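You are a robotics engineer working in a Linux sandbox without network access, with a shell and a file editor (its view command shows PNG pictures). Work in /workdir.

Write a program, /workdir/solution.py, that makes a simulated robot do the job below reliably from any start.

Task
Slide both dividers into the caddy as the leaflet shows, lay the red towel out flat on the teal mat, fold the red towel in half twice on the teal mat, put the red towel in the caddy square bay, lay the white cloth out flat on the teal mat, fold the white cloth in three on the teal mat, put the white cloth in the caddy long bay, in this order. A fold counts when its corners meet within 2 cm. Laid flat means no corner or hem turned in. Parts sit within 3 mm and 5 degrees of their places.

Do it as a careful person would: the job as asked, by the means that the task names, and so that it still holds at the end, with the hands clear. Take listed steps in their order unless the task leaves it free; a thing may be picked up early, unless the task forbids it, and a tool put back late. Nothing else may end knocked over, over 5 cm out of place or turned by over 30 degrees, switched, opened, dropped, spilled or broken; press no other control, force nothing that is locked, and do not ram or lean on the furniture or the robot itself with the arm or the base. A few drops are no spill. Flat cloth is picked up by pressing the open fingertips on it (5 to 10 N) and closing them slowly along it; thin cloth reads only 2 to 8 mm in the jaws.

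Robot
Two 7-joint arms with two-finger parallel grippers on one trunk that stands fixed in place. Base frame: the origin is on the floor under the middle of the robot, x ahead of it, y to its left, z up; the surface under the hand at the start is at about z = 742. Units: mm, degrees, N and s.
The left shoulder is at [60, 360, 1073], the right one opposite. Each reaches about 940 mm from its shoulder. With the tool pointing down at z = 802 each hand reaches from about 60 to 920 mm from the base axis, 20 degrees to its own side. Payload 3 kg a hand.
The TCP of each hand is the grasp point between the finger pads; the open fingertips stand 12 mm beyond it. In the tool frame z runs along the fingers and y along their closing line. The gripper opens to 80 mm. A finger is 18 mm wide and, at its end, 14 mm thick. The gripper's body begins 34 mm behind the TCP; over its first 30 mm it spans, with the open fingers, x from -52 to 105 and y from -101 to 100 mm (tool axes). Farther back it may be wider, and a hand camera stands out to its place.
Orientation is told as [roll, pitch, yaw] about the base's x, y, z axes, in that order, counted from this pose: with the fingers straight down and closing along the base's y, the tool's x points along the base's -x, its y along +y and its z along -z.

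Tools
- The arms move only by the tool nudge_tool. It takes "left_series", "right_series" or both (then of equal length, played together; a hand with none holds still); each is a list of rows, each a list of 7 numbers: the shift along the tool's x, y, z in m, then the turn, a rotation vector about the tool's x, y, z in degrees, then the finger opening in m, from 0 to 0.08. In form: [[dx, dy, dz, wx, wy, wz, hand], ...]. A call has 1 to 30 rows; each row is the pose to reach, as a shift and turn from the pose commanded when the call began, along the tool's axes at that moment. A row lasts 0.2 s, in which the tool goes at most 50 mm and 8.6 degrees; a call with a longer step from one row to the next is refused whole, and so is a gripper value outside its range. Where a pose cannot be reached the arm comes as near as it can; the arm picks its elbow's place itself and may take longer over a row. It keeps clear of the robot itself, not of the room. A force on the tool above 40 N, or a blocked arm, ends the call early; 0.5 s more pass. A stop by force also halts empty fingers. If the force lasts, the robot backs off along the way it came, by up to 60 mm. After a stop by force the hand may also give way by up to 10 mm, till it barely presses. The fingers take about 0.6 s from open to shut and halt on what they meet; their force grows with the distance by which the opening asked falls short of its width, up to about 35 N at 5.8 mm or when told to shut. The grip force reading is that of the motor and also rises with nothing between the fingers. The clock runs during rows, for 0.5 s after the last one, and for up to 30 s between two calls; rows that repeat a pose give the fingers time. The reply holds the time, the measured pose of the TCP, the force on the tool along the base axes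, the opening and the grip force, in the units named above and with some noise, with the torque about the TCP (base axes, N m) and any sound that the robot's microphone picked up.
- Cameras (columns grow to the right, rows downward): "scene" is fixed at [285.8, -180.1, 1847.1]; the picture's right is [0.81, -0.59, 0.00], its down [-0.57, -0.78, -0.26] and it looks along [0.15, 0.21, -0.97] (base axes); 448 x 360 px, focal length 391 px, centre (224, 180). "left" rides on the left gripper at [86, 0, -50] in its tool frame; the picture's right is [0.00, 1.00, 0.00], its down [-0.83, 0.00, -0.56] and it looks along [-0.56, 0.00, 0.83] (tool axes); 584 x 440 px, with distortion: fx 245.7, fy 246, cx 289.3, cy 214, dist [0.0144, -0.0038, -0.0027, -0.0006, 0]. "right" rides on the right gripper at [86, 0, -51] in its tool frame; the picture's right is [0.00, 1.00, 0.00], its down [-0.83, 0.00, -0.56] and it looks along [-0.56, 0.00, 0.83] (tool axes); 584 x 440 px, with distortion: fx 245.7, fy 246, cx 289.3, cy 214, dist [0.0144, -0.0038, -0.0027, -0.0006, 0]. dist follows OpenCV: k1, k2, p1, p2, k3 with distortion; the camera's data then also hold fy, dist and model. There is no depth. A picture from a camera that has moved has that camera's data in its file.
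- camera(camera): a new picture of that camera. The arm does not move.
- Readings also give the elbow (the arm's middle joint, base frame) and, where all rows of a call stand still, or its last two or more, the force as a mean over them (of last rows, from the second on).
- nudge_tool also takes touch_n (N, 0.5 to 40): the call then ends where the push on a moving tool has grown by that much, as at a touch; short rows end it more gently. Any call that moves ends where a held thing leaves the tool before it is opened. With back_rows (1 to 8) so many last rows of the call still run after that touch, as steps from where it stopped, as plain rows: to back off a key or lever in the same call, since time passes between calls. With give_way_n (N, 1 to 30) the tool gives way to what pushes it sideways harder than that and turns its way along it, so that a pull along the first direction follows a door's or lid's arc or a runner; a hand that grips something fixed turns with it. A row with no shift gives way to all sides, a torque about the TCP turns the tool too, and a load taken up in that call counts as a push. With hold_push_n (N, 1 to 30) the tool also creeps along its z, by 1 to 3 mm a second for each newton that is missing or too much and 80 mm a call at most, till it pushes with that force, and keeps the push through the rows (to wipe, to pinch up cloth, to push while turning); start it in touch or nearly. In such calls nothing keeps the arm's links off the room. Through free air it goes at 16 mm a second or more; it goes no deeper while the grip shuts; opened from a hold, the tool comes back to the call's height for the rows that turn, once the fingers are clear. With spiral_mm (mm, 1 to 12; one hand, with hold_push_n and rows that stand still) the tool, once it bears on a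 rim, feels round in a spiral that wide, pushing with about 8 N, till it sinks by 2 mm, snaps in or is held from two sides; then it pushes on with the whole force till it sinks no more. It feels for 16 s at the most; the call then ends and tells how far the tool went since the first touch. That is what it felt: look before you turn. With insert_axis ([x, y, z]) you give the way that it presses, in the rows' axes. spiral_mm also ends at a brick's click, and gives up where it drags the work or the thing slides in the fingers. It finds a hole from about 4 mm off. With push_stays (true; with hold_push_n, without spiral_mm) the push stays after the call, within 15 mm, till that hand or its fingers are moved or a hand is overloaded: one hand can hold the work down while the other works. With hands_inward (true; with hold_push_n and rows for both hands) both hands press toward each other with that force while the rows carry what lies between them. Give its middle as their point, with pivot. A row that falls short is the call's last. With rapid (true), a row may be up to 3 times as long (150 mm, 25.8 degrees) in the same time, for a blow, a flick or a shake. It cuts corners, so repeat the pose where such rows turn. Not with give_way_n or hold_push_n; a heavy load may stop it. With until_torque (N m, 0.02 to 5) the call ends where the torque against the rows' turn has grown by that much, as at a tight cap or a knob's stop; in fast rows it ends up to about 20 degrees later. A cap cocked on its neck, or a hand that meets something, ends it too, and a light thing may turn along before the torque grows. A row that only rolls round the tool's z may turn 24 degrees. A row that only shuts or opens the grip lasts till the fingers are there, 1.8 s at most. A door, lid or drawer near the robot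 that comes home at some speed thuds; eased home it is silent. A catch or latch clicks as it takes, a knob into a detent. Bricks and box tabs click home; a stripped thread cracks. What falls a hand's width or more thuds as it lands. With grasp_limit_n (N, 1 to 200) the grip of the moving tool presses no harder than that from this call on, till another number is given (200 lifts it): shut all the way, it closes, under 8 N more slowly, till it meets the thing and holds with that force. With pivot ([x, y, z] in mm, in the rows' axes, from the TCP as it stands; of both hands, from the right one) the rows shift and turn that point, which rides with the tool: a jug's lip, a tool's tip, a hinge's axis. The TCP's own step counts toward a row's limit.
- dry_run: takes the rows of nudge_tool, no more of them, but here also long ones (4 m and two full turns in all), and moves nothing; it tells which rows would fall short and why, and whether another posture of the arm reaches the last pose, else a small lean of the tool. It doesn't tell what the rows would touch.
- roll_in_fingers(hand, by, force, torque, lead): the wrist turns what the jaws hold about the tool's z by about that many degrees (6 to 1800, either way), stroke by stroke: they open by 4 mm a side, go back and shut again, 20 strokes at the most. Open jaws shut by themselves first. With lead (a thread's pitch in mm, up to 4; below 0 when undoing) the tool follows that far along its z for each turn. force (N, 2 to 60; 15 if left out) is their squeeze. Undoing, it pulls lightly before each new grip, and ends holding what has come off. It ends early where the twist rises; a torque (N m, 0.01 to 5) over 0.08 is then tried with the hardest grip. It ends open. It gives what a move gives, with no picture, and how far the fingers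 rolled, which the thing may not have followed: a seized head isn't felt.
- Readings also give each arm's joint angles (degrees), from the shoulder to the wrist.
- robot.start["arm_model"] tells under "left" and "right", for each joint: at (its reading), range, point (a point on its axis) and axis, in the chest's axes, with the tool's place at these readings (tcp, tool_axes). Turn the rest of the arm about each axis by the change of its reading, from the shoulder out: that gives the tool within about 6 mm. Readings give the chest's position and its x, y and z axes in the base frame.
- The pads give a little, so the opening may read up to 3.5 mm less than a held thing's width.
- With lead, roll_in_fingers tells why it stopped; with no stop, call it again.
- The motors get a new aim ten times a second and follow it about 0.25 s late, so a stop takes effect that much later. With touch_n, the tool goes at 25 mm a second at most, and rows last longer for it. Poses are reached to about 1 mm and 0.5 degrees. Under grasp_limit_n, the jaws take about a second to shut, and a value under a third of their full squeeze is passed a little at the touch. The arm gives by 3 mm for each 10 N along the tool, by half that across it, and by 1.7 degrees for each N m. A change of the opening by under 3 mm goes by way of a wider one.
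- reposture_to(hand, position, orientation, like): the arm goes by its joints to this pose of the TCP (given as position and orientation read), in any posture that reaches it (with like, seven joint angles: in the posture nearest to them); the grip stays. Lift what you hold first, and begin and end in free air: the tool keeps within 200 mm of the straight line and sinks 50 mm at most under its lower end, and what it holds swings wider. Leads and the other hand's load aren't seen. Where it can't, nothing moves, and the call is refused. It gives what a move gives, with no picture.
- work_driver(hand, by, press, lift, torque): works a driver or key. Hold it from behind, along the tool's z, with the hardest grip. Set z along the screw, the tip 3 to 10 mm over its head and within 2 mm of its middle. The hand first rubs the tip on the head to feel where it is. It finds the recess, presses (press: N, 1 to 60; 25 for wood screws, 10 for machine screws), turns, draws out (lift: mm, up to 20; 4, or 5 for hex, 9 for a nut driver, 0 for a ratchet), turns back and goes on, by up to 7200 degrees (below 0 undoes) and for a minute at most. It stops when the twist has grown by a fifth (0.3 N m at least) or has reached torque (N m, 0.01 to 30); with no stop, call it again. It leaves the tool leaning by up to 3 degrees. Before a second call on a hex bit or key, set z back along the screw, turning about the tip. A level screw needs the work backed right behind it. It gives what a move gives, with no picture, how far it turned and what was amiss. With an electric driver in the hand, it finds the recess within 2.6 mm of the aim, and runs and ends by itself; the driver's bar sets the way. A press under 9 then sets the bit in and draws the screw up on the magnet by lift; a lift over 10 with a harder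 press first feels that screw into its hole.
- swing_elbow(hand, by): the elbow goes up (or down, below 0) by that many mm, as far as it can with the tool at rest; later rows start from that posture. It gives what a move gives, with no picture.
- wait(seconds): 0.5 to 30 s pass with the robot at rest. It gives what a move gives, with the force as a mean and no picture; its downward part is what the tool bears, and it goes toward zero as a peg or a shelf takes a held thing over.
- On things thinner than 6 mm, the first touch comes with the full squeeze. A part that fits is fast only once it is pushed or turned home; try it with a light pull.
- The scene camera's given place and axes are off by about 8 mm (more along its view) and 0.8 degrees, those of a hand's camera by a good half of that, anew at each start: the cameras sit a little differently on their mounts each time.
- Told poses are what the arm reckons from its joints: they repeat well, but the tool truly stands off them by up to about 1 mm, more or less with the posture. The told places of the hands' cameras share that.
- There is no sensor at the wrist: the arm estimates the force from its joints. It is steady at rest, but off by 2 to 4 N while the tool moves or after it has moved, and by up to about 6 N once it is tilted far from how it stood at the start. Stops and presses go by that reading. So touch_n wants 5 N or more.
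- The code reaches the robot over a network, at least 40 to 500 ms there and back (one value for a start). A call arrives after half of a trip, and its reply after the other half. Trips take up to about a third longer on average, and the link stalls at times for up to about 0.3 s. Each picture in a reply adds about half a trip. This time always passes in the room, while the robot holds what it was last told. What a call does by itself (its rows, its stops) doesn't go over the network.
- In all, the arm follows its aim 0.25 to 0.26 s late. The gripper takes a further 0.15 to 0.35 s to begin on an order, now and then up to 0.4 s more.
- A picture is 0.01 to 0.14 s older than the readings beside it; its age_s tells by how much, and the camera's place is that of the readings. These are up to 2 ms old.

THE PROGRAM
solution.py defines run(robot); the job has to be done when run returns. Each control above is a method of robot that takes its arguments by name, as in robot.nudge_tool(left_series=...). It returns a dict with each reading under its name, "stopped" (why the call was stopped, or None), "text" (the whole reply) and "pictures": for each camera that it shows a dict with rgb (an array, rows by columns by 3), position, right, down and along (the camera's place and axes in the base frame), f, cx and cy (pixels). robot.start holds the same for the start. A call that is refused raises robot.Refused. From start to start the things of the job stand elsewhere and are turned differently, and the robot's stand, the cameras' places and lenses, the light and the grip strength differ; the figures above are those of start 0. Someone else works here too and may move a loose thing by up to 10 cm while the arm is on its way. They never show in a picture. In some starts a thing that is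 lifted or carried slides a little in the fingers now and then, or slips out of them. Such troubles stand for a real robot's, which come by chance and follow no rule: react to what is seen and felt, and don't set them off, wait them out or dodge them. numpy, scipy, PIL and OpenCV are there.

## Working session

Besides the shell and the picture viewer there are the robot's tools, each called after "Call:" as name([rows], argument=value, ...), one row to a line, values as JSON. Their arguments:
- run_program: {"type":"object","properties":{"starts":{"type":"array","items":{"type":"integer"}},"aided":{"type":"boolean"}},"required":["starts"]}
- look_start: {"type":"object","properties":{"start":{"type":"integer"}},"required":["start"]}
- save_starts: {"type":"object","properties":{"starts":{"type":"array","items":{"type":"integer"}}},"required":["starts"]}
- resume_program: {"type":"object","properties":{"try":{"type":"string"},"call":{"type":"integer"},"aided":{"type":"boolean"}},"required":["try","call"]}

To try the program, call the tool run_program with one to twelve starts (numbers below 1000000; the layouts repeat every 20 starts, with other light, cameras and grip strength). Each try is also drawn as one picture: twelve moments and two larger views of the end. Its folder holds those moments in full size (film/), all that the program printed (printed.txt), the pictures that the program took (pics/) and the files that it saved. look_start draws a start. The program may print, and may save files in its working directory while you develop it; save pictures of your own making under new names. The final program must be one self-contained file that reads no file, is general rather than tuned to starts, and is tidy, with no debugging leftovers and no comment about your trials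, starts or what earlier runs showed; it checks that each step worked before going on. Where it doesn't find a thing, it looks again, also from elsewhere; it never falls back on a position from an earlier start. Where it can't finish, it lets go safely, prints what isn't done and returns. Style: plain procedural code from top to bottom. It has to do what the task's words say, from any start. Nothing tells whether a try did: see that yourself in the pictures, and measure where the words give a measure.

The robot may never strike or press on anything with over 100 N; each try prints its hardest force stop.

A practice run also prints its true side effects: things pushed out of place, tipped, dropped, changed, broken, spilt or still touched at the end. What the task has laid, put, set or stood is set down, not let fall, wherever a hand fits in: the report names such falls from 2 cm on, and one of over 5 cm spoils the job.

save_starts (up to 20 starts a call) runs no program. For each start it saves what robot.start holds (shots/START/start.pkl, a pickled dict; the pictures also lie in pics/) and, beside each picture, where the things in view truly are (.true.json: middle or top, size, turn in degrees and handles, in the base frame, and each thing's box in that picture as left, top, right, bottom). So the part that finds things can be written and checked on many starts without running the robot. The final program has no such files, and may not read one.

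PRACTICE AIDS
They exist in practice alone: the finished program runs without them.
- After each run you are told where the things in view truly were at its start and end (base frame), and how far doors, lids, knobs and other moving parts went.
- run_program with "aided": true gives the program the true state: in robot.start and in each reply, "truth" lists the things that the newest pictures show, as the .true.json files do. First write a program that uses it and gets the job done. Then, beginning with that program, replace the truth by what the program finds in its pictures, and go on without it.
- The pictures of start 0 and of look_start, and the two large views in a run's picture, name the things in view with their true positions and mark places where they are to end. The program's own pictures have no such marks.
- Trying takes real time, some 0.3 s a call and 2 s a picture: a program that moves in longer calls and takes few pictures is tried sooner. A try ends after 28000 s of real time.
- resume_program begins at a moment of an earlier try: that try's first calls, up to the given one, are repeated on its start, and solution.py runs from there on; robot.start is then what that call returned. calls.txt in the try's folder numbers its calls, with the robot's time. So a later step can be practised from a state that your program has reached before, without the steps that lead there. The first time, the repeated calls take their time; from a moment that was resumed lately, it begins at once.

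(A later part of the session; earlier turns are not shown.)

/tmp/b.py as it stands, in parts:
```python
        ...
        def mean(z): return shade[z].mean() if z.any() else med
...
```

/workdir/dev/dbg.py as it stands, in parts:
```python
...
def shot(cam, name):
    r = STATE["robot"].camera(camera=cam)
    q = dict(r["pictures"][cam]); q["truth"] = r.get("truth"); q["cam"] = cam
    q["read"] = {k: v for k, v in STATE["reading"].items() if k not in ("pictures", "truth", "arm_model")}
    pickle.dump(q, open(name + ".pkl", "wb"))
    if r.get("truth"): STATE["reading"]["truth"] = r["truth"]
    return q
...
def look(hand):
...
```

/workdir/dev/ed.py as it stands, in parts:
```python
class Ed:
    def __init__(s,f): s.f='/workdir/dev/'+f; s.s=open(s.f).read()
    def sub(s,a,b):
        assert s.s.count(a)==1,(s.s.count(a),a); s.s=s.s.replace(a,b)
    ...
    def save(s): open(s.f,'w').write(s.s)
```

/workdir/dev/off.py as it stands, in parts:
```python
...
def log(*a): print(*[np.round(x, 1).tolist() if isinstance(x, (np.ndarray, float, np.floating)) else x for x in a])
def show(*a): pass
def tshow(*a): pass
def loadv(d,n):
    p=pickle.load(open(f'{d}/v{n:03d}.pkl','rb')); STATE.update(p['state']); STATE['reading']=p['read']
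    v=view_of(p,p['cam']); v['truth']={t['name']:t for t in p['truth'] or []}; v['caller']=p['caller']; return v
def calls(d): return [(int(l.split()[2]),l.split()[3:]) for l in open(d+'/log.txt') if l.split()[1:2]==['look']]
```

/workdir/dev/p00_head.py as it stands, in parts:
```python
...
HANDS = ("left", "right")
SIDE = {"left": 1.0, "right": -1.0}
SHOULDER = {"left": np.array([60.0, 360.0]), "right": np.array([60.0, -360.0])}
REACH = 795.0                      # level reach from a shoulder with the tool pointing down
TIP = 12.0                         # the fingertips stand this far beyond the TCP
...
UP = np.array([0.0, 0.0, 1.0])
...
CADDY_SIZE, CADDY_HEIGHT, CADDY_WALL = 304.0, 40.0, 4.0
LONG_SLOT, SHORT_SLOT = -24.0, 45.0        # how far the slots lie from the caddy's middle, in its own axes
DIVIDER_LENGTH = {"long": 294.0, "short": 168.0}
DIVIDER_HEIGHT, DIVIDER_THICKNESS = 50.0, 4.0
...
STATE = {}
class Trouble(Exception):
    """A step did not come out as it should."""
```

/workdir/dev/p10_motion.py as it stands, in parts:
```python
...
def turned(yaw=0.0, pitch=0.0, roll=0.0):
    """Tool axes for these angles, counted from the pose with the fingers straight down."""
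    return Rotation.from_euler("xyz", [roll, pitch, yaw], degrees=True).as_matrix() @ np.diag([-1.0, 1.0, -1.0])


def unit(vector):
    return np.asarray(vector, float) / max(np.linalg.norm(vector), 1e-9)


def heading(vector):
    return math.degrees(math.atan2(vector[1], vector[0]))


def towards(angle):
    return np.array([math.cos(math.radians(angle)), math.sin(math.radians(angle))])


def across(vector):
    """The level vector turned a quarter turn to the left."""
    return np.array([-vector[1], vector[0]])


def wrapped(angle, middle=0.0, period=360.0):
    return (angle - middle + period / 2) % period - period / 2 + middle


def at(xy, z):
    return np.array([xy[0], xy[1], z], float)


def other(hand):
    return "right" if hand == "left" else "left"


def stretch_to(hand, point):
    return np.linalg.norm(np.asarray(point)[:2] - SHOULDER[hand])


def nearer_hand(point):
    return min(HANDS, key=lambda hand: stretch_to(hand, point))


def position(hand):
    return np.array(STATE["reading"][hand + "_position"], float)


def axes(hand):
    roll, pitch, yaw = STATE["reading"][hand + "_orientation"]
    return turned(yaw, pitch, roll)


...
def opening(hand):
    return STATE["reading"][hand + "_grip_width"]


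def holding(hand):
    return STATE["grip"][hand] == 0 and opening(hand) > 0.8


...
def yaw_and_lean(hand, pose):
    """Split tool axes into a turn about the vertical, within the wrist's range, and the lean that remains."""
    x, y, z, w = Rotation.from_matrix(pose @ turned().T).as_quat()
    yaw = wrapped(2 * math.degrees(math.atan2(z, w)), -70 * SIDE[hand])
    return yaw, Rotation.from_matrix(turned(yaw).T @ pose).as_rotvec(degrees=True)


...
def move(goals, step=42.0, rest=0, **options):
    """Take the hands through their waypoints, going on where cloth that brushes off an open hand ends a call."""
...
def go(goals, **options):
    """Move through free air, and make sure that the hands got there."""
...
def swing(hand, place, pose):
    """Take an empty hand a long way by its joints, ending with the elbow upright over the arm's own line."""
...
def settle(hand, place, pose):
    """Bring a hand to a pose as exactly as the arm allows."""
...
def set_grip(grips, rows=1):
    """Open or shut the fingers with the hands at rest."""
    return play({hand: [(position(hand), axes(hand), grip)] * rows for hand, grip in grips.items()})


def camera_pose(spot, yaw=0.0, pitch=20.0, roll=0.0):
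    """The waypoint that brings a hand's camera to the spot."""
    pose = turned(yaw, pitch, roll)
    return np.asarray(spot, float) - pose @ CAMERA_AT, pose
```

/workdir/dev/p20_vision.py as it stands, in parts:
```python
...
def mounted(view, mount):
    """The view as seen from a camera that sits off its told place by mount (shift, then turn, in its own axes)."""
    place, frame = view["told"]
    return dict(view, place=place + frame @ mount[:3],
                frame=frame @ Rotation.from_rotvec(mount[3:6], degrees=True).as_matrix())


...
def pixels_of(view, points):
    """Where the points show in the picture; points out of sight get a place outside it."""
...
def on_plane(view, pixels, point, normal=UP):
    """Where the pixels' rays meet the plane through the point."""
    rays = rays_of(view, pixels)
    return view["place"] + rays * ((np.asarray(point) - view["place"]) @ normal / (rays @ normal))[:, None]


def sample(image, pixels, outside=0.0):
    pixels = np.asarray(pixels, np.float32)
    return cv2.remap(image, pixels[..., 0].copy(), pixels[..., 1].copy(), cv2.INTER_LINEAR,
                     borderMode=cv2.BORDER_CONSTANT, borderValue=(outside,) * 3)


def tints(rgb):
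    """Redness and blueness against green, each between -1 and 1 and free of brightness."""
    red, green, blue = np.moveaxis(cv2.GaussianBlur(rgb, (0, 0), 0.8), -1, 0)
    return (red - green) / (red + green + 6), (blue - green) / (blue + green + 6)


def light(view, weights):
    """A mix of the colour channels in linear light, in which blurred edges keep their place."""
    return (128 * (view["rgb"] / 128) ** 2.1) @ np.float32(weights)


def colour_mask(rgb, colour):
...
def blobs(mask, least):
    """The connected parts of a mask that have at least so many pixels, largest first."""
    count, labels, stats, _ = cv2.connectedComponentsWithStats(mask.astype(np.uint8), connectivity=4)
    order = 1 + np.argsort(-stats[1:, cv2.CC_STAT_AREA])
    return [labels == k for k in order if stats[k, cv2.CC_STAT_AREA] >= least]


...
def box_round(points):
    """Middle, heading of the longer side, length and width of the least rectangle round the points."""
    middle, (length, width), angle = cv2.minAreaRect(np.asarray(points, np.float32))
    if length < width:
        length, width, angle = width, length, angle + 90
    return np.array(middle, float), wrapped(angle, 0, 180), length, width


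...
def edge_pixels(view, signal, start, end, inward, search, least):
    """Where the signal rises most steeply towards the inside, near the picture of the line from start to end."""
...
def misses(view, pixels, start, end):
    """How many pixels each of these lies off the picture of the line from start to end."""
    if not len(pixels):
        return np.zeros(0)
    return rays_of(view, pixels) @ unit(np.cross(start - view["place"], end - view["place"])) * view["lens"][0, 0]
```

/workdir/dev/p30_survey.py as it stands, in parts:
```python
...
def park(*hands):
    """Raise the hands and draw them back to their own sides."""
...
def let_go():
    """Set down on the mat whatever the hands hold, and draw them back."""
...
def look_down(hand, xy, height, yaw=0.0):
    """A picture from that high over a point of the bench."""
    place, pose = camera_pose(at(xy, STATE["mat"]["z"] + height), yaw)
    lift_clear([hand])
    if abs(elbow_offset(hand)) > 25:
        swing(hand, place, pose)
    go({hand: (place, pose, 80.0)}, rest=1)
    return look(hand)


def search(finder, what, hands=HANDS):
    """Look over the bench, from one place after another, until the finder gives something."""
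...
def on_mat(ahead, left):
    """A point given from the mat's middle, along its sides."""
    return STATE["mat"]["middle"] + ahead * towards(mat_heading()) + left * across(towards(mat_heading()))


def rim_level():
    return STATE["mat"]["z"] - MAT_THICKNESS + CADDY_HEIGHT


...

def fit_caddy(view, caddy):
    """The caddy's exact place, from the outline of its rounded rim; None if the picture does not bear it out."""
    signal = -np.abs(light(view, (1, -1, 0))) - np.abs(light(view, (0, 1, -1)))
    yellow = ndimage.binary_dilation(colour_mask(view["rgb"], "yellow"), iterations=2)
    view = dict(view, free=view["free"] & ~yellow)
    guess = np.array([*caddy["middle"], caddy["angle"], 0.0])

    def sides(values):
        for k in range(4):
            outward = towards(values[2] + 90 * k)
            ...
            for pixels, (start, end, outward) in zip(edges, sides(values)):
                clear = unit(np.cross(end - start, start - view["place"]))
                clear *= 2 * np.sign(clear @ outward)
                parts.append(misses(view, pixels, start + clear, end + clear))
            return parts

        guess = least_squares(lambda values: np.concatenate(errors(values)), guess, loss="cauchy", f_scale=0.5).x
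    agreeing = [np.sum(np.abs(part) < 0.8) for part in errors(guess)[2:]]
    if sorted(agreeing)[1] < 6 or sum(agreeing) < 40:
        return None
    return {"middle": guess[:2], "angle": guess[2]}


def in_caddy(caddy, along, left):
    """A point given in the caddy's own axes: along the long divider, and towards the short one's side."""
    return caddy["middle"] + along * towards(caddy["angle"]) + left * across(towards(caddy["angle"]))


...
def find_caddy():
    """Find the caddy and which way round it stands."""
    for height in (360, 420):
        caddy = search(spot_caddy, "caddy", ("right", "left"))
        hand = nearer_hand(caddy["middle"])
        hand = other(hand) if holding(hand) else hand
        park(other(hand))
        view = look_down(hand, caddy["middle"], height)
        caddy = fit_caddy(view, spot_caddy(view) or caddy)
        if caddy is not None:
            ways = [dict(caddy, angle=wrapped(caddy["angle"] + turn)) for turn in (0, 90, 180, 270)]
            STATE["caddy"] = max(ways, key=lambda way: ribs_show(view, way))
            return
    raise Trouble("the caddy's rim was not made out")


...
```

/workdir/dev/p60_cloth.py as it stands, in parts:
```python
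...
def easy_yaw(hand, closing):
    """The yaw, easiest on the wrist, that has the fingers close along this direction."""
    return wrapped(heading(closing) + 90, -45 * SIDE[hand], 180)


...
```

View /workdir/v/a.png

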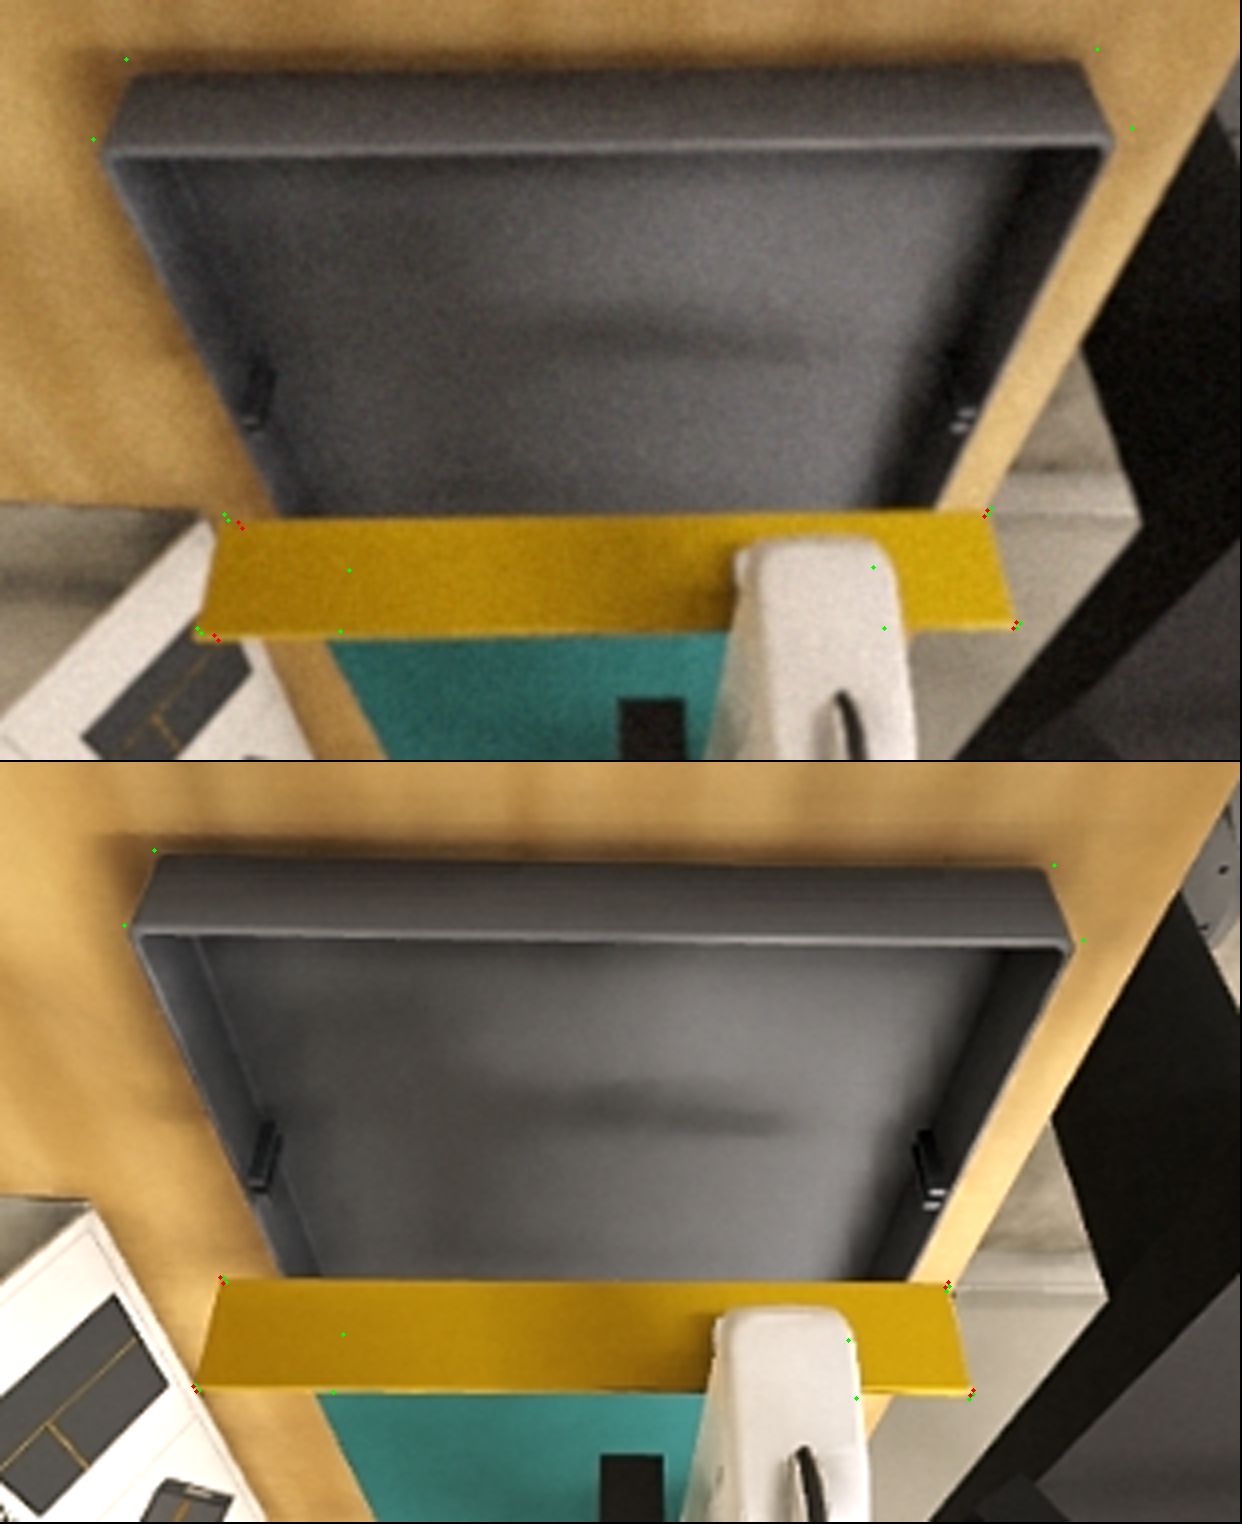

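```bash
cd /workdir/dev; cp p40_dividers.py old_p40_a.txt; cp p60_cloth.py old_p60_n.txt; cat > /tmp/e.py <<'E'
import sys; sys.path.insert(0,'/workdir/dev')
from ed import Ed
e=Ed('p30_survey.py')
e.sub('''def fit_caddy(view, caddy):
    """The caddy's exact place, from the outline of its rounded rim; None if the picture does not bear it out."""''',
'''def fit_caddy(view, caddy, way=None):
    """The caddy's exact place, or only its place along one way, from the outline of its rim; None if the picture does not bear it out."""''')
e.sub('''    if sorted(agreeing)[1] < 6 or sum(agreeing) < 40:
        return None
    return {"middle": guess[:2], "angle": guess[2]}''',
'''    if way is None:
        return {"middle": guess[:2], "angle": guess[2]} if sorted(agreeing)[1] >= 6 and sum(agreeing) >= 40 else None
    facing = [count for k, count in enumerate(agreeing) if abs(towards(guess[2] + 90 * k) @ way) > 0.7]
    if min(facing) < 5 or sum(facing) < 18:
        return None
    return {"middle": caddy["middle"] + way * ((guess[:2] - caddy["middle"]) @ way), "angle": guess[2]}''')
e.sub('''    for height in (360, 420):
        caddy = search(''','''    park(*filter(holding, HANDS))
    for height in (360, 420):
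        caddy = search(''')
e.sub('''    place, pose = camera_pose(at(xy, STATE["mat"]["z"] + height), yaw)
    lift_clear''','''    place, pose = camera_pose(at(xy, STATE["mat"]["z"] + height), yaw)
    place[:2] = SHOULDER[hand] + unit(place[:2] - SHOULDER[hand]) * np.clip(stretch_to(hand, place), 330, 700)
    lift_clear''')
e.save()
E
python3 /tmp/e.py; cat ed.py
cat > p40_dividers.py <<'E'


# ---------------------------------------------------------------- the dividers
# A plate is a dict of its middle, its length and its frame: along it, through it, and up its height.

def standing_plate(kind, xy, angle, top):
    return {"middle": at(xy, top - DIVIDER_HEIGHT / 2), "length": DIVIDER_LENGTH[kind],
            "frame": Rotation.from_euler("z", angle, degrees=True).as_matrix()}


def plate_point(plate, along=0.0, through=0.0, up=0.0):
    return plate["middle"] + plate["frame"] @ [along, through, up]


def plate_corners(plate, margin=0.0):
    half = np.array([plate["length"], DIVIDER_THICKNESS, DIVIDER_HEIGHT]) / 2 + margin
    return np.array([plate_point(plate, *(half * signs)) for signs in itertools.product((-1, 1), repeat=3)])


def shifted(plate, change):
    """The plate shifted along and turned about its own axes."""
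    return dict(plate, middle=plate_point(plate, *change[:3]),
                frame=plate["frame"] @ Rotation.from_rotvec(change[3:], degrees=True).as_matrix())


def seated_plate(kind):
    """Where the leaflet has this divider."""
    caddy = STATE["caddy"]
    top = rim_level() - CADDY_HEIGHT + CADDY_WALL + DIVIDER_HEIGHT
    if kind == "long":
        return standing_plate(kind, in_caddy(caddy, 0, LONG_SLOT), caddy["angle"], top)
    left = (LONG_SLOT + DIVIDER_THICKNESS / 2 + CADDY_SIZE / 2 - CADDY_WALL) / 2
    return standing_plate(kind, in_caddy(caddy, SHORT_SLOT, left), caddy["angle"] - 90, top)


def plate_edges(view, plate, reach, lowest):
    """The plate's outline in a picture: for each edge above the lowest level, its ends in the plate's axes and its pixels."""
    half = np.array([plate["length"], DIVIDER_THICKNESS, DIVIDER_HEIGHT]) / 2
    signal = light(view, (0, 0.2, -1))
    near_yellow = ndimage.binary_dilation(colour_mask(view["rgb"], "yellow"), iterations=2).astype(np.float32)
    eye = (view["place"] - plate["middle"]) @ plate["frame"]
    for (a, b, run), sign_a, sign_b in itertools.product(((0, 1, 2), (1, 2, 0)), (-1, 1), (-1, 1)):
        ends = np.zeros((2, 3))
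        ends[:, a], ends[:, b], ends[:, run] = sign_a * half[a], sign_b * half[b], (-half[run], half[run])
        ends[:, 2] = np.maximum(ends[:, 2], lowest - plate["middle"][2])
        if (sign_a * eye[a] > half[a]) == (sign_b * eye[b] > half[b]) or (run == 0 and ends[0, 2] != sign_b * half[2]):
            continue
        start, end = (plate_point(plate, *point) for point in ends)
        pixels = edge_pixels(view, signal, start, end, unit(plate["middle"] - (start + end) / 2), reach, 1.0)
        if len(pixels):
            inward = np.cross(start - view["place"], end - view["place"]) @ (plate["middle"] - view["place"]) > 0
            yield ends if inward else ends[::-1], pixels[sample(near_yellow, pixels[None])[0] > 0.5]


def fit_plate(views, plate, free, reaches, lowest=-math.inf):
    """Fit the plate to its yellow outline, changing only the free ones of its six freedoms and allowing for blur.

    Returns the plate and how many points of the outline agree with it.
    """
    for reach in reaches:
        edges = [(view, *edge) for view in views for edge in plate_edges(view, plate, reach, lowest)]

        def moved(values):
            change = np.zeros(6)
            change[list(free)] = values[1:]
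            return shifted(plate, change)

        def errors(values):
            trial = moved(values)
            return np.concatenate([values[:1], values[1:] / 30] + [
                misses(view, pixels, plate_point(trial, *ends[0]), plate_point(trial, *ends[1])) - values[0]
                for view, ends, pixels in edges])

        best = least_squares(errors, np.zeros(len(free) + 1), loss="cauchy", f_scale=max(0.6, reach / 4), max_nfev=25).x
        agreeing = int(np.sum(np.abs(errors(best)[len(best):]) < 1.0))
        plate = moved(best)
    return plate, agreeing


def spot_divider(view, kind):
    """The two ends of the middle line of the divider's picture, as points at about its height; or None."""
    yellow = (ndimage.binary_closing(colour_mask(view["rgb"], "yellow"), iterations=2) & (view["free"] > 0)).astype(np.uint8)
    if kind == "short":
        cv2.fillConvexPoly(yellow, cv2.convexHull(pixels_of(view, plate_corners(seated_plate("long"), 3)).astype(np.int32)), 0)
    level = STATE["mat"]["z"] + DIVIDER_HEIGHT / 2
    for part in blobs(yellow, 120):
        middle, angle, length, width = box_round(on_plane(view, np.argwhere(part)[:, ::-1], level * UP)[:, :2])
        if 0.75 < length / DIVIDER_LENGTH[kind] < 1.25 and width < 85:
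            return np.array([at(middle + way * length / 2 * towards(angle), level) for way in (-1, 1)])
    return None


def sight_divider(kind, views):
    """The divider as it stands or lies, from two views across it; or None."""
    lines = [spot_divider(view, kind) for view in views]
    if any(line is None for line in lines):
        return None
    normal = np.cross(*(lines[1] - views[1]["place"]))
    ends = on_plane(views[0], pixels_of(views[0], lines[0]), views[1]["place"], normal)
    along = unit(ends[1] - ends[0])
    through = unit(np.cross(UP, along))
    upright_plate = {"middle": ends.mean(axis=0), "length": DIVIDER_LENGTH[kind],
                     "frame": np.column_stack([along, through, np.cross(along, through)])}
    plate, agreeing = max((fit_plate(views, shifted(upright_plate, [0, 0, 0, roll, 0, 0]), range(6), (10, 5, 2))
                           for roll in (0, 90, -45, 45)), key=lambda fit: fit[1])
    log("sighted", plate["middle"], heading(plate["frame"][:, 0]), "up", plate["frame"][:, 2] * 100, agreeing)  #D
    return shifted(plate, [0, 0, 0, 180 * (plate["frame"][2, 2] < 0), 0, 0]) if agreeing >= 90 else None


def find_divider(kind):
    for aside in (130, 70):
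        ends = search(lambda view: spot_divider(view, kind), kind + " divider")
        middle, sideways = ends.mean(axis=0)[:2], across(unit(ends[1] - ends[0]))
        hand = nearer_hand(middle)
        park(other(hand))
        spots = [np.minimum(middle + way * aside * sideways, [640, 500]) for way in (1, -1)]
        plate = sight_divider(kind, [look_down(hand, spot, 350) for spot in spots])
        tshow(kind + " divider")  #D
        if plate:
            return plate
    raise Trouble(f"the {kind} divider was not made out")


def by_its_ribs(view, plate):
    """The long divider, seen edge on, with its frame turned so that its ribs lie as they must in the caddy."""
    plate = fit_plate([view], plate, (0, 1, 5), (8, 3))[0]
    blueness = tints(view["rgb"])[1]
    ways = [shifted(plate, [0, 0, 0, *turn]) for turn in np.vstack([np.zeros(3), 180 * np.eye(3)])]
    ribs = [sample(blueness, pixels_of(view, [[plate_point(way, SHORT_SLOT + along, through, 0)
                                               for along in (-5, -4, 4, 5) for through in (5, 6, 7)]])).mean() for way in ways]
    log("ribs", np.array(ribs) * 10)  #D
    return ways[int(np.argmin(ribs))]


def in_hand(hand, plate):
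    return dict(plate, middle=(plate["middle"] - position(hand)) @ axes(hand), frame=axes(hand).T @ plate["frame"])


def out_of_hand(hand, held):
    return dict(held, middle=position(hand) + axes(hand) @ held["middle"], frame=axes(hand) @ held["frame"])


def hand_for(held, plate, raised=0.0):
    """The waypoint that puts the held plate in the given one's place, or so much above it."""
    pose = plate["frame"] @ held["frame"].T
    return plate["middle"] + raised * UP - pose @ held["middle"], pose


def check_holding(hand):
    if not holding(hand):
        raise Trouble("the divider is not in the fingers")


def tool_axes(camera_side, pointing):
    """Tool axes with the fingers pointing this way and the camera as near as can be to that side."""
    closing = unit(np.cross(pointing, camera_side))
    return np.column_stack([np.cross(closing, unit(pointing)), closing, unit(pointing)])


def not_too_steep(direction, most=24.0):
    """The direction, brought to within that angle of the vertical."""
    lean = min(math.acos(min(unit(direction)[2], 1.0)), math.radians(most))
    return at(math.sin(lean) * unit(direction[:2]), math.cos(lean))


def pick_up_lying(plate):
    """Grip the lying divider across its breadth, towards one end and with the camera over that end, and lift it."""
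    off_middle = min(75.0, plate["length"] / 2 - 24)
    normal = plate["frame"][:, 1] * np.sign(plate["frame"][2, 1])
    options = []
    for hand, way in itertools.product(HANDS, (1, -1)):
        outward = way * plate["frame"][:, 0]
        spot, pose = plate["middle"] + off_middle * outward + (TIP - 3) * normal, tool_axes(outward, -not_too_steep(normal))
        cost = (10 * max(abs(stretch_to(hand, spot) - 560) - 200, 0) + 3 * max(spot[0] - 620, 0)
                + abs(yaw_and_lean(hand, pose)[0] + 60 * SIDE[hand]))
        options.append((cost, hand, spot, pose))
    _, hand, spot, pose = min(options, key=lambda option: option[0])
    park(other(hand))
    swing(hand, spot + 150 * UP, pose)
    go({hand: [(spot + 150 * UP, pose, 80.0), (spot - 24 * pose[:, 2],)]}, rest=1)
    move({hand: (spot + 4 * pose[:, 2],)}, step=3.0, touch_n=6)
    set_grip({hand: 0.0}, 2)
    show("across", [hand])  #D
    if not 40 < opening(hand) < 58:
        set_grip({hand: 80.0})
        raise Trouble("the lying divider was not caught")
    held = in_hand(hand, plate)
    go({hand: (position(hand) + 110 * UP,)}, step=15.0)
    return hand, dict(held, middle=np.array([held["middle"][0], 0.0, TIP - 2.5]), frame=np.round(held["frame"]))


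def stand_up(kind, plate):
    """Pick up a lying divider, hand it over by its upper edge, and stand it on the mat."""
    giver, held = pick_up_lying(plate)
    taker, middle = other(giver), at(on_mat(-5, -20), STATE["mat"]["z"] + 190)
    normal, rising = unit([0, SIDE[giver], 1]), unit([0, -SIDE[giver], 1])
    first = 1 if axes(giver)[0, 0] > 0 else -1
    for way in (first, -first):
        outward, level = np.array([way, 0.0, 0.0]), tool_axes([way, 0, 0], -UP)
        go({giver: [(middle - pose @ held["middle"], pose) for pose in (level, tool_axes(outward, -normal))]}, step=24.0, rest=1)
        check_holding(giver)
        plate = out_of_hand(giver, held)
        if kind == "short":
            break
        pose = tool_axes([-1, 0, 0], -rising)
        swing(taker, plate["middle"] + 230 * rising + [130, 0, 0], pose)
        go({taker: (plate["middle"] + 230 * rising + [130, 0, 0], pose, 80.0)}, rest=1)
        plate = by_its_ribs(look(taker), plate)
        if plate["frame"][:, 2] @ rising > 0:
            break
        park(taker)
    spot, pose = plate["middle"] - abs(held["middle"][0]) * outward + (DIVIDER_HEIGHT / 2 - 11) * rising, tool_axes(-outward, -rising)
    swing(taker, spot + 130 * rising, pose)
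    go({taker: [(spot + 130 * rising, pose, 36.0), (spot + 50 * rising,)]}, rest=1)
    if move({taker: (spot,)}, step=10.0, rest=1):
        raise Trouble("the hands met as they passed the divider on")
    set_grip({taker: 0.0}, 2)
    show("passed"); tshow(kind + " divider")  #D
    check_holding(taker)
    set_grip({giver: 72.0})
    go({giver: (position(giver) + 110 * normal,)}, step=20.0)
    let_go()


def take_divider(hand, plate, goal):
    """Grip the standing plate by its upper edge, at a spot that the hand can also bring to the goal, and lift it."""
    options = []
    for along, way in itertools.product(np.arange(-plate["length"] / 2 + 42, plate["length"] / 2 - 41, 7.0), (1, -1)):
        if plate["length"] > 200 and abs(along - SHORT_SLOT) < 24:
            continue
        yaws = [wrapped(heading(-way * each["frame"][:, 0]), -70 * SIDE[hand]) for each in (plate, goal)]
        stretch = max(stretch_to(hand, plate_point(each, along)) for each in (plate, goal))
        options.append((abs(along) + 10 * max(stretch - REACH + 14, 0) + sum(abs(yaw + 40 * SIDE[hand]) for yaw in yaws), along, way))
    _, along, way = min(options)
    spot, rising = plate_point(plate, along, 0, DIVIDER_HEIGHT / 2 - 11), plate["frame"][:, 2]
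    rising = not_too_steep(rising) if rising[2] < 0.99 else UP
    go({hand: (spot + 70 * rising, tool_axes(way * plate["frame"][:, 0], -rising), 24.0)})
    if move({hand: (spot,)}, step=14.0, rest=1):
        raise Trouble("the fingers met something over the divider")
    set_grip({hand: 0.0}, 2)
    check_holding(hand)
    held = in_hand(hand, plate)
    go({hand: (spot + 70 * UP,)}, step=15.0)
    return dict(held, middle=held["middle"] * [1, 0, 1], frame=np.round(held["frame"]))


def look_along(hand, held):
    """Measure the caddy across the plate with the holding hand's camera, first setting that by the plate, which runs midway between the fingers."""
    view = look(hand)
    half = np.array([[0.0, DIVIDER_THICKNESS / 2, 0.0], [0.0, -DIVIDER_THICKNESS / 2, 0.0]]) @ axes(hand).T
    plate = out_of_hand(hand, held)
    middle = (position(hand) - plate["middle"]) @ plate["frame"][:, 0]
    run = np.sign(axes(hand)[:, 0] @ plate["frame"][:, 0])
    start, end = (plate_point(plate, middle + run * reach, 0, DIVIDER_HEIGHT / 2) for reach in (30, 70))
    flanks = [edge_pixels(view, light(view, (0, 0.2, -1)), start + side, end + side, -unit(side), 12, 1.0) for side in half]
    if min(len(flank) for flank in flanks) >= 15:
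        offset = np.mean([np.median((on_plane(view, flank, start, plate["frame"][:, 2]) - start) @ axes(hand)[:, 1]) for flank in flanks])
        log("through", offset * 10, [len(flank) for flank in flanks])  #D
        if abs(offset) < 3:
            STATE["mount"][hand] = STATE["mount"][hand] + offset * np.array([-1.15, 0, 0, 0, 0.22, 0])
            view = mounted(view, STATE["mount"][hand])
    caddy = fit_caddy(view, STATE["caddy"], unit(plate["frame"][:2, 1]))
    log("along", caddy and (caddy["middle"].round(2).tolist(), round(float(caddy["angle"]), 2)))  #D
    if caddy is None:
        raise Trouble("the caddy is not where it was")
    STATE["caddy"] = caddy


def look_from_side(hand, held):
    """Measure with the other hand's camera, against the caddy, how far along, how high and how level the plate is held."""
    plate = out_of_hand(hand, held)
    sideways = plate["frame"][:, 1] * -SIDE[hand] * np.sign(plate["frame"][1, 1])
    go({other(hand): (*camera_pose(plate["middle"] + 320 * sideways + 200 * UP, heading(-sideways), -24.0), 80.0)}, rest=1)
    view = look(other(hand))
    yellow = ndimage.binary_opening(colour_mask(view["rgb"], "yellow"))
    points = (on_plane(view, np.argwhere(yellow)[:, ::-1], plate["middle"], sideways) - plate["middle"]) @ plate["frame"]
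    points = points[(np.abs(points[:, 0]) < plate["length"] / 2 + 30) & (np.abs(points[:, 2]) < 40 + 0.2 * np.abs(points[:, 0]))]
    if len(points) < 400:
        raise Trouble("the divider was not seen in the fingers")
    middle, angle, _, _ = box_round(points[:, [0, 2]])
    plate, agreeing = max((fit_plate([view], guess, (0, 1, 2, 4), (7, 3, 2))
                           for guess in (plate, shifted(plate, [middle[0], 0, middle[1], 0, -angle, 0]))), key=lambda fit: fit[1])
    caddy = fit_caddy(view, STATE["caddy"], towards(STATE["caddy"]["angle"]))
    if agreeing < 60 or caddy is None:
        raise Trouble("the divider was not made out over the caddy")
    plate["middle"] = plate["middle"] - at(caddy["middle"] - STATE["caddy"]["middle"], 0)
    sight = plate["middle"] - view["place"]
    plate["middle"] = plate["middle"] + sight * ((position(hand) - plate["middle"]) @ sideways) / (sight @ sideways)
    new = in_hand(hand, plate)
    log("side", agreeing, "caddy err", caddy["middle"] - STATE["caddy"]["middle"], "d", new["middle"] - held["middle"], Rotation.from_matrix(new["frame"] @ held["frame"].T).as_rotvec(degrees=True), "now", out_of_hand(hand, new)["middle"])  #D
    if np.linalg.norm((new["middle"] - held["middle"]) * [1, 0, 0.5]) < 2.5 and abs(new["frame"][2, 0] - held["frame"][2, 0]) < 0.015:
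        return dict(held, middle=held["middle"] + [new["middle"][0] - held["middle"][0], 0, 0] * np.array(0.7 if held["length"] > 200 else 0.3))
    return dict(new, middle=new["middle"] * [1, 0, 1])


def aim_divider(hand, kind, held):
    """Bring the held divider over the caddy, measure both, and bring it over its slots."""
    clear, caddy = CADDY_HEIGHT + 38, STATE["caddy"]
    lengthwise = standing_plate(kind, in_caddy(caddy, 0, LONG_SLOT if kind == "long" else 62.0), caddy["angle"], rim_level() + 14)
    if kind == "short" and hand_for(held, lengthwise)[1][0, 0] > 0:
        lengthwise = shifted(lengthwise, [0, 0, 0, 0, 0, 180])
    hover, pose = hand_for(held, lengthwise, clear)
    go({hand: [(at(position(hand), hover[2]),), (hover, pose)]}, step=30.0, rest=1)
    check_holding(hand)
    look_along(hand, held)
    held = look_from_side(hand, held)
    tshow(kind + " divider")  #D
    if kind == "short":
        park(other(hand))
    go({hand: hand_for(held, seated_plate(kind), clear)}, step=30.0, rest=1)
    check_holding(hand)
    if kind == "short":
        look_along(hand, held)
    return held


def plate_width(view):
    """How broad the held plate shows to its own hand's camera, which changes at once if it shifts in the fingers."""
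    return colour_mask(view["rgb"], "yellow")[60:160, 200:380].sum() / 100


def slide_in(hand, kind, held):
    """Lower the held divider into its slots, aiming afresh and a little to one side whenever it catches."""
    depth = CADDY_HEIGHT - CADDY_WALL
    for along, through, turn in ((0, 0, 0), (0, 0, 0), (1, 0.8, 0), (-1, -0.8, 0), (1.5, -0.6, 0.25), (-1.5, 0.6, -0.25),
                                 (0, 1.4, 0), (0, -1.4, 0), (0, 0, -0.4), (0, 0, 0.4)):
        try:
            held = aim_divider(hand, kind, held)
        except Trouble as trouble:
            log("TROUBLE aim", trouble); show()  #D
            check_holding(hand)
            find_caddy()
            continue
        goal = shifted(seated_plate(kind), [along, through, 0, 0, 0, turn])
        aside = shifted(goal, [-2.5 * (kind == "short"), 0, 0, 0, 0, 0])
        go({hand: [hand_for(held, aside, raised) for raised in (depth + 24, depth + 8)]}, step=15.0)
        settle(hand, *hand_for(held, goal, depth + 4))
        show("settled", [hand]); log("want", hand_for(held, goal, depth + 4)[0])  #D
        before = plate_width(look(hand))
        tshow(kind + " divider")  #D
        why = move({hand: hand_for(held, goal, depth - 14)}, step=3.0, touch_n=9)
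        after = plate_width(look(hand))
        show("entered", [hand]); log("width", before, after); tshow(kind + " divider")  #D
        check_holding(hand)
        if why or abs(after - before) > 0.07 * before:
            continue
        for _ in range(2):
            move({hand: hand_for(held, goal, -4.0)}, step=5.0, touch_n=10)
            show("bottom", [hand]); tshow(kind + " divider")  #D
            if out_of_hand(hand, held)["middle"][2] - goal["middle"][2] < 4:
                return
    raise Trouble(f"the {kind} divider does not go into its slots")


def end_rises(hand, kind):
    """How far the two ends of the divider stand above their places, seen slantwise; None if it is not there."""
    goal = seated_plate(kind)
    sideways = goal["frame"][:2, 1] * np.sign((SHOULDER[hand] - goal["middle"][:2]) @ goal["frame"][:2, 1])
    spot = at(goal["middle"][:2] + 190 * sideways, goal["middle"][2] + 260)
    go({hand: [(at(position(hand), max(position(hand)[2], spot[2] - 150)),), (*camera_pose(spot, heading(-sideways), 5.0), 80.0)]}, rest=1)
    view = look(hand)
    seen = fit_caddy(view, STATE["caddy"]) or STATE["caddy"]
    goal = dict(shifted(goal, [0, 0, 0, 0, 0, seen["angle"] - STATE["caddy"]["angle"]]),
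                middle=goal["middle"] + at(seen["middle"] - STATE["caddy"]["middle"], 0))
    plate, agreeing = fit_plate([view], goal, (0, 2, 4), (9, 4, 2), rim_level() + 2)
    rises = np.array([plate_point(plate, end)[2] - goal["middle"][2] for end in (-goal["length"] / 2, goal["length"] / 2)])
    log("seated?", agreeing, rises, (plate["middle"] - goal["middle"]) @ goal["frame"], seen["middle"] - STATE["caddy"]["middle"]); tshow(kind + " divider")  #D
    return rises if agreeing >= 25 else None


def press_home(hand, kind, end):
    """Press the divider down near one end with the shut fingertips."""
    goal = seated_plate(kind)
    spot = plate_point(goal, end * (goal["length"] / 2 - 45), 0, DIVIDER_HEIGHT / 2 + TIP)
    hand = hand if stretch_to(hand, spot) < REACH - 14 else other(hand)
    park(other(hand))
    go({hand: [(spot + 120 * UP, turned(easy_yaw(hand, goal["frame"][:2, 0])), 0.0), (spot + 22 * UP,)]}, rest=1)
    move({hand: (spot - 3 * UP,)}, step=4.0, touch_n=12)
    park(hand)


def fit_divider(kind):
    """Find the divider, stand it up if it has fallen over, slide it into its slots and see that it sits."""
    for _ in range(6):
        try:
            plate = find_divider(kind)
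            if plate["frame"][2, 2] < 0.7:
                stand_up(kind, plate)
                continue
            hand = "left" if stretch_to("left", plate["middle"]) < 700 else nearer_hand(plate["middle"])
            park(other(hand))
            if kind == "long":
                plate = by_its_ribs(look_down(hand, plate["middle"][:2], 300), plate)
                if plate["frame"][2, 2] < 0:
                    raise Trouble("the long divider stands upside down")
            slide_in(hand, kind, take_divider(hand, plate, seated_plate(kind)))
            set_grip({hand: 20.0})
            go({hand: (position(hand) + 60 * UP,)})
            park(other(hand))
            for _ in range(3):
                rises = end_rises(hand, kind)
                if rises is None or rises.min() < -5:
                    break
                if rises.max() < 3.5:
                    return
                press_home(hand, kind, 2 * int(np.argmax(rises)) - 1)
            if rises is not None and np.abs(rises).max() < 6:
                return
        except Trouble as trouble:
            print(f"{kind} divider: {trouble}")
            log("TROUBLE", trouble); show(); shot("scene", f"trouble{int(STATE['reading']['time'])}"); tshow(kind + " divider"); tshow("caddy")  #D
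            let_go()
    raise Trouble(f"the {kind} divider is not in its place")
E
cat > /tmp/d3.py <<'E'
import sys,time; sys.path.insert(0,'/workdir/dev')
exec(open('/workdir/dev/off.py').read())
for d,n in (('runs/007_start8',16),('runs/007_start8',20),('runs/007_start9',16)):
    v=loadv(d,n)
    t=v['truth']['long divider']['centre']
    tp=standing_plate('long',(t[0],t[1]-3),0,t[2]+25)
    t0=time.time(); pl,ag=fit_plate([v],tp,(0,1,2,4),(7,3,2))
    print(t,pl['middle'],ag,fit_caddy(v,STATE['caddy'],np.array([1.,0])),time.time()-t0)
for s in (8,9,10,11):
    d=f'runs/007_start{s}'; v=loadv(d,15); print(s,fit_caddy(v,STATE['caddy'],np.array([0,1.])))
    print(calls(d)[10:22])
E
python3 /tmp/d3.py
```

```text
class Ed:
    def __init__(s,f): s.f='/workdir/dev/'+f; s.s=open(s.f).read()
    def sub(s,a,b):
        assert s.s.count(a)==1,(s.s.count(a),a); s.s=s.s.replace(a,b)
    def span(s,a,b,new):
        assert s.s.count(a)==1,(s.s.count(a),a); i=s.s.index(a); j=s.s.index(b,i) if b else len(s.s); s.s=s.s[:i]+new+s.s[j:]
    def save(s): open(s.f,'w').write(s.s)
[512.0, -313.0, 848.0] [ 509.97 -308.64  845.38] 64 {'middle': array([ 512.14, -294.56]), 'angle': np.float64(-0.14033346962342497)} 0.08411622047424316
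[516.0, -315.0, 850.0] [ 512.69 -308.35  845.41] 66 {'middle': array([ 511.98, -294.47]), 'angle': np.float64(0.03287590766839837)} 0.08046817779541016
[515.0, -314.0, 849.0] [ 515.33 -318.87  849.33] 97 {'middle': array([ 511.13, -295.77]), 'angle': np.float64(-0.01914858489291731)} 0.06639885902404785
8 {'middle': array([ 510.78, -294.69]), 'angle': np.float64(0.13174733904769428)}
[(11, ['right', 'look_down', 'find_caddy']), (12, ['left', 'look_down', 'search']), (13, ['left', 'look_down', 'find_divider']), (14, ['left', 'look_down', 'find_divider']), (15, ['left', 'look_along', 'aim_divider']), (16, ['right', 'look_from_side', 'aim_divider']), (17, ['left', 'slide_in', 'fit_divider']), (18, ['left', 'slide_in', 'fit_divider']), (19, ['left', 'look_along', 'aim_divider']), (20, ['right', 'look_from_side', 'aim_divider']), (21, ['left', 'slide_in', 'fit_divider']), (22, ['left', 'slide_in', 'fit_divider'])]
9 {'middle': array([ 509.91, -295.69]), 'angle': np.float64(0.31275383025614323)}
[(11, ['right', 'look_down', 'find_caddy']), (12, ['left', 'look_down', 'search']), (13, ['left', 'look_down', 'find_divider']), (14, ['left', 'look_down', 'find_divider']), (15, ['left', 'look_along', 'aim_divider']), (16, ['right', 'look_from_side', 'aim_divider']), (17, ['left', 'slide_in', 'fit_divider']), (18, ['left', 'slide_in', 'fit_divider']), (19, ['left', 'is_seated', 'fit_divider']), (20, ['left', 'look_down', 'search']), (21, ['right', 'look_down', 'search']), (22, ['left', 'look_down', 'search'])]
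10 {'middle': array([ 510.36, -295.03]), 'angle': np.float64(-0.008018661145652686)}
[(11, ['right', 'look_down', 'find_caddy']), (12, ['left', 'look_down', 'search']), (13, ['left', 'look_down', 'find_divider']), (14, ['left', 'look_down', 'find_divider']), (15, ['left', 'look_along', 'aim_divider']), (16, ['left', 'look_down', 'search']), (17, ['right', 'look_down', 'search']), (18, ['left', 'look_down', 'find_divider']), (19, ['left', 'look_down', 'search']), (20, ['right', 'look_down', 'search']), (21, ['left', 'look_down', 'find_divider']), (22, ['left', 'look_down', 'search'])]
11 {'middle': array([ 508.97, -294.77]), 'angle': np.float64(0.21908302036980146)}
[(11, ['right', 'look_down', 'find_caddy']), (12, ['left', 'look_down', 'search']), (13, ['left', 'look_down', 'find_divider']), (14, ['left', 'look_down', 'find_divider']), (15, ['left', 'look_along', 'aim_divider']), (16, ['left', 'look_down', 'search']), (17, ['left', 'look_down', 'find_divider']), (18, ['left', 'look_down', 'search']), (19, ['left', 'look_down', 'find_divider']), (20, ['left', 'look_down', 'search']), (21, ['left', 'look_down', 'find_divider'])]
```

```bash
cd /workdir; cat > /tmp/d3.py <<'E'
import sys,time; sys.path.insert(0,'/workdir/dev')
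exec(open('/workdir/dev/off.py').read())
for d,n in (('runs/007_start8',16),('runs/007_start9',16)):
    v=loadv(d,n)
    t=v['truth']['long divider']['centre']
    tp=standing_plate('long',(t[0],t[1]-3),0,t[2]+25)
    for ends,px in plate_edges(v,tp,7,-1e9):
        m=misses(v,px,plate_point(tp,*ends[0]),plate_point(tp,*ends[1])); print(ends.tolist(),len(px),m[::3].round(1))
    print(v['rgb'][210,183:200].astype(int).tolist())
E
python3 /tmp/d3.py
```

```text
[[-147.0, -2.0, -25.0], [-147.0, -2.0, 25.0]] 13 [1.2 1.1 0.9 0.8 0.8]
[[147.0, -2.0, 25.0], [147.0, -2.0, -25.0]] 0 []
[[147.0, -2.0, -25.0], [-147.0, -2.0, -25.0]] 33 [0.3 1.1 0.7 0.8 1.  1.2 1.6 1.9 1.9 2.  2.2]
[[-147.0, 2.0, 25.0], [147.0, 2.0, 25.0]] 15 [-0.4 -0.9 -1.  -1.3 -1.2]
[[166, 156, 142], [166, 154, 143], [164, 155, 143], [169, 160, 147], [167, 160, 147], [166, 156, 145], [169, 158, 146], [169, 155, 142], [169, 150, 132], [146, 125, 93], [120, 95, 45], [119, 91, 21], [120, 85, 8], [123, 88, 7], [126, 90, 11], [122, 87, 7], [121, 89, 5]]
[[-147.0, -2.0, -25.0], [-147.0, -2.0, 25.0]] 27 [-0.1 -0.5 -0.2 -0.2 -0.2 -0.3 -0.2 -0.2 -0.2]
[[147.0, -2.0, 25.0], [147.0, -2.0, -25.0]] 27 [-0.6 -0.6 -0.6 -0.6 -0.7 -0.7 -0.7 -0.7 -0.6]
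[[147.0, -2.0, -25.0], [-147.0, -2.0, -25.0]] 30 [-0.7 -0.1 -1.  -0.6 -0.7 -0.6 -0.  -0.2  0.3  0.9]
[[-147.0, 2.0, 25.0], [147.0, 2.0, 25.0]] 10 [ 0.8  0.4 -0.1 -0.2]
[[164, 129, 74], [170, 136, 79], [172, 138, 81], [174, 141, 84], [177, 144, 87], [179, 146, 88], [180, 147, 88], [185, 151, 90], [193, 157, 93], [149, 113, 42], [124, 87, 9], [128, 90, 8], [130, 92, 8], [130, 92, 8], [128, 91, 7], [127, 90, 6], [127, 90, 5]]
```

```bash
cd /workdir; sed -i 's/near_yellow = ndimage.binary_dilation(colour_mask(view\["rgb"\], "yellow"), iterations=2)/near_yellow = ndimage.binary_dilation(colour_mask(view["rgb"], "yellow"), iterations=5)/' dev/p40_dividers.py; cat > /tmp/d3.py <<'E'
import sys,time; sys.path.insert(0,'/workdir/dev')
exec(open('/workdir/dev/off.py').read())
for d,n in (('runs/007_start8',16),('runs/007_start8',20),('runs/007_start9',16)):
    v=loadv(d,n)
    t=v['truth']['long divider']['centre']
    tp=standing_plate('long',(t[0],t[1]-3),0,t[2]+25)
    t0=time.time(); pl,ag=fit_plate([v],tp,(0,1,2,4),(7,3,2))
    print(t,pl['middle'],ag,fit_caddy(v,STATE['caddy'],np.array([1.,0])),time.time()-t0)
for s in (8,9,10,11):
    d=f'runs/007_start{s}'; vs=[loadv(d,n) for n in (13,14)]; print([v['place'] for v in vs]); t0=time.time()
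    p=sight_divider('long',vs); sight_divider('short',vs); print(time.time()-t0)
    if p: print(by_its_ribs(vs[1],p)['frame'].round(2).tolist())
v=loadv('runs/007_start9',19); g=seated_plate('long'); seen=fit_caddy(v,STATE['caddy']); print(seen,STATE['caddy'])
g=dict(shifted(g,[0,0,0,0,0,seen['angle']-STATE['caddy']['angle']]),middle=g['middle']+at(seen['middle']-STATE['caddy']['middle'],0))
p,a=fit_plate([v],g,(0,2,4),(9,4,2),rim_level()+2); print(a,[plate_point(p,e)[2]-g['middle'][2] for e in (-147,147)])
E
python3 /tmp/d3.py
```

```text
[512.0, -313.0, 848.0] [ 513.52 -317.39  850.8 ] 145 {'middle': array([ 512.14, -294.56]), 'angle': np.float64(-0.14033346962342497)} 0.09715461730957031
[516.0, -315.0, 850.0] [ 516.82 -318.8   851.87] 149 {'middle': array([ 511.98, -294.47]), 'angle': np.float64(0.03287590766839837)} 0.09310364723205566
[515.0, -314.0, 849.0] [ 515.34 -317.76  848.94] 143 {'middle': array([ 511.13, -295.77]), 'angle': np.float64(-0.01914858489291731)} 0.07529067993164062
[array([ 512.43,  321.43, 1123.33]), array([ 511.63,  472.83, 1043.43])]
sighted [509.5, 416.9, 768.9] 0.4 up [0.9, -2.4, 100.0] 237
0.5447885990142822
[array([ 508.87,  321.79, 1121.68]), array([ 508.07,  473.39, 1041.08])]
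sighted [508.8, 472.0, 769.9] 0.0 up [-0.8, 0.8, 100.0] 199
sighted [509.9, 416.4, 770.8] 0.6 up [0.3, -1.7, 100.0] 261
1.0068867206573486
ribs [-6.599999904632568, -1.2999999523162842, -3.0, -0.800000011920929]
[[1.0, -0.0, -0.01], [0.0, 1.0, 0.01], [0.01, -0.01, 1.0]]
[array([ 515.01,  318.37, 1123.26]), array([ 515.22,  469.46, 1043.43])]
sighted [510.6, 472.1, 769.0] -0.2 up [-0.7, -1.6, 100.0] 206
sighted [509.9, 415.8, 790.5] -0.6 up [-2.4, 24.0, 97.1] 130
1.175971269607544
ribs [-6.099999904632568, -1.7999999523162842, -3.0999999046325684, -0.8999999761581421]
[[1.0, 0.0, -0.01], [-0.0, 1.0, -0.02], [0.01, 0.02, 1.0]]
[array([ 515.04,  325.73, 1118.55]), array([ 514.34,  477.53, 1038.65])]
sighted [510.1, 416.8, 769.8] 0.4 up [-0.4, -1.3, 100.0] 254
0.49205946922302246
{'middle': array([ 510.34, -296.21]), 'angle': np.float64(0.2171281075613688)} {'middle': array([ 510.35, -295.77]), 'angle': np.float64(0.2247207047009182)}
110 [np.float64(-4.255496701069433), np.float64(2.1658047630796773)]
```

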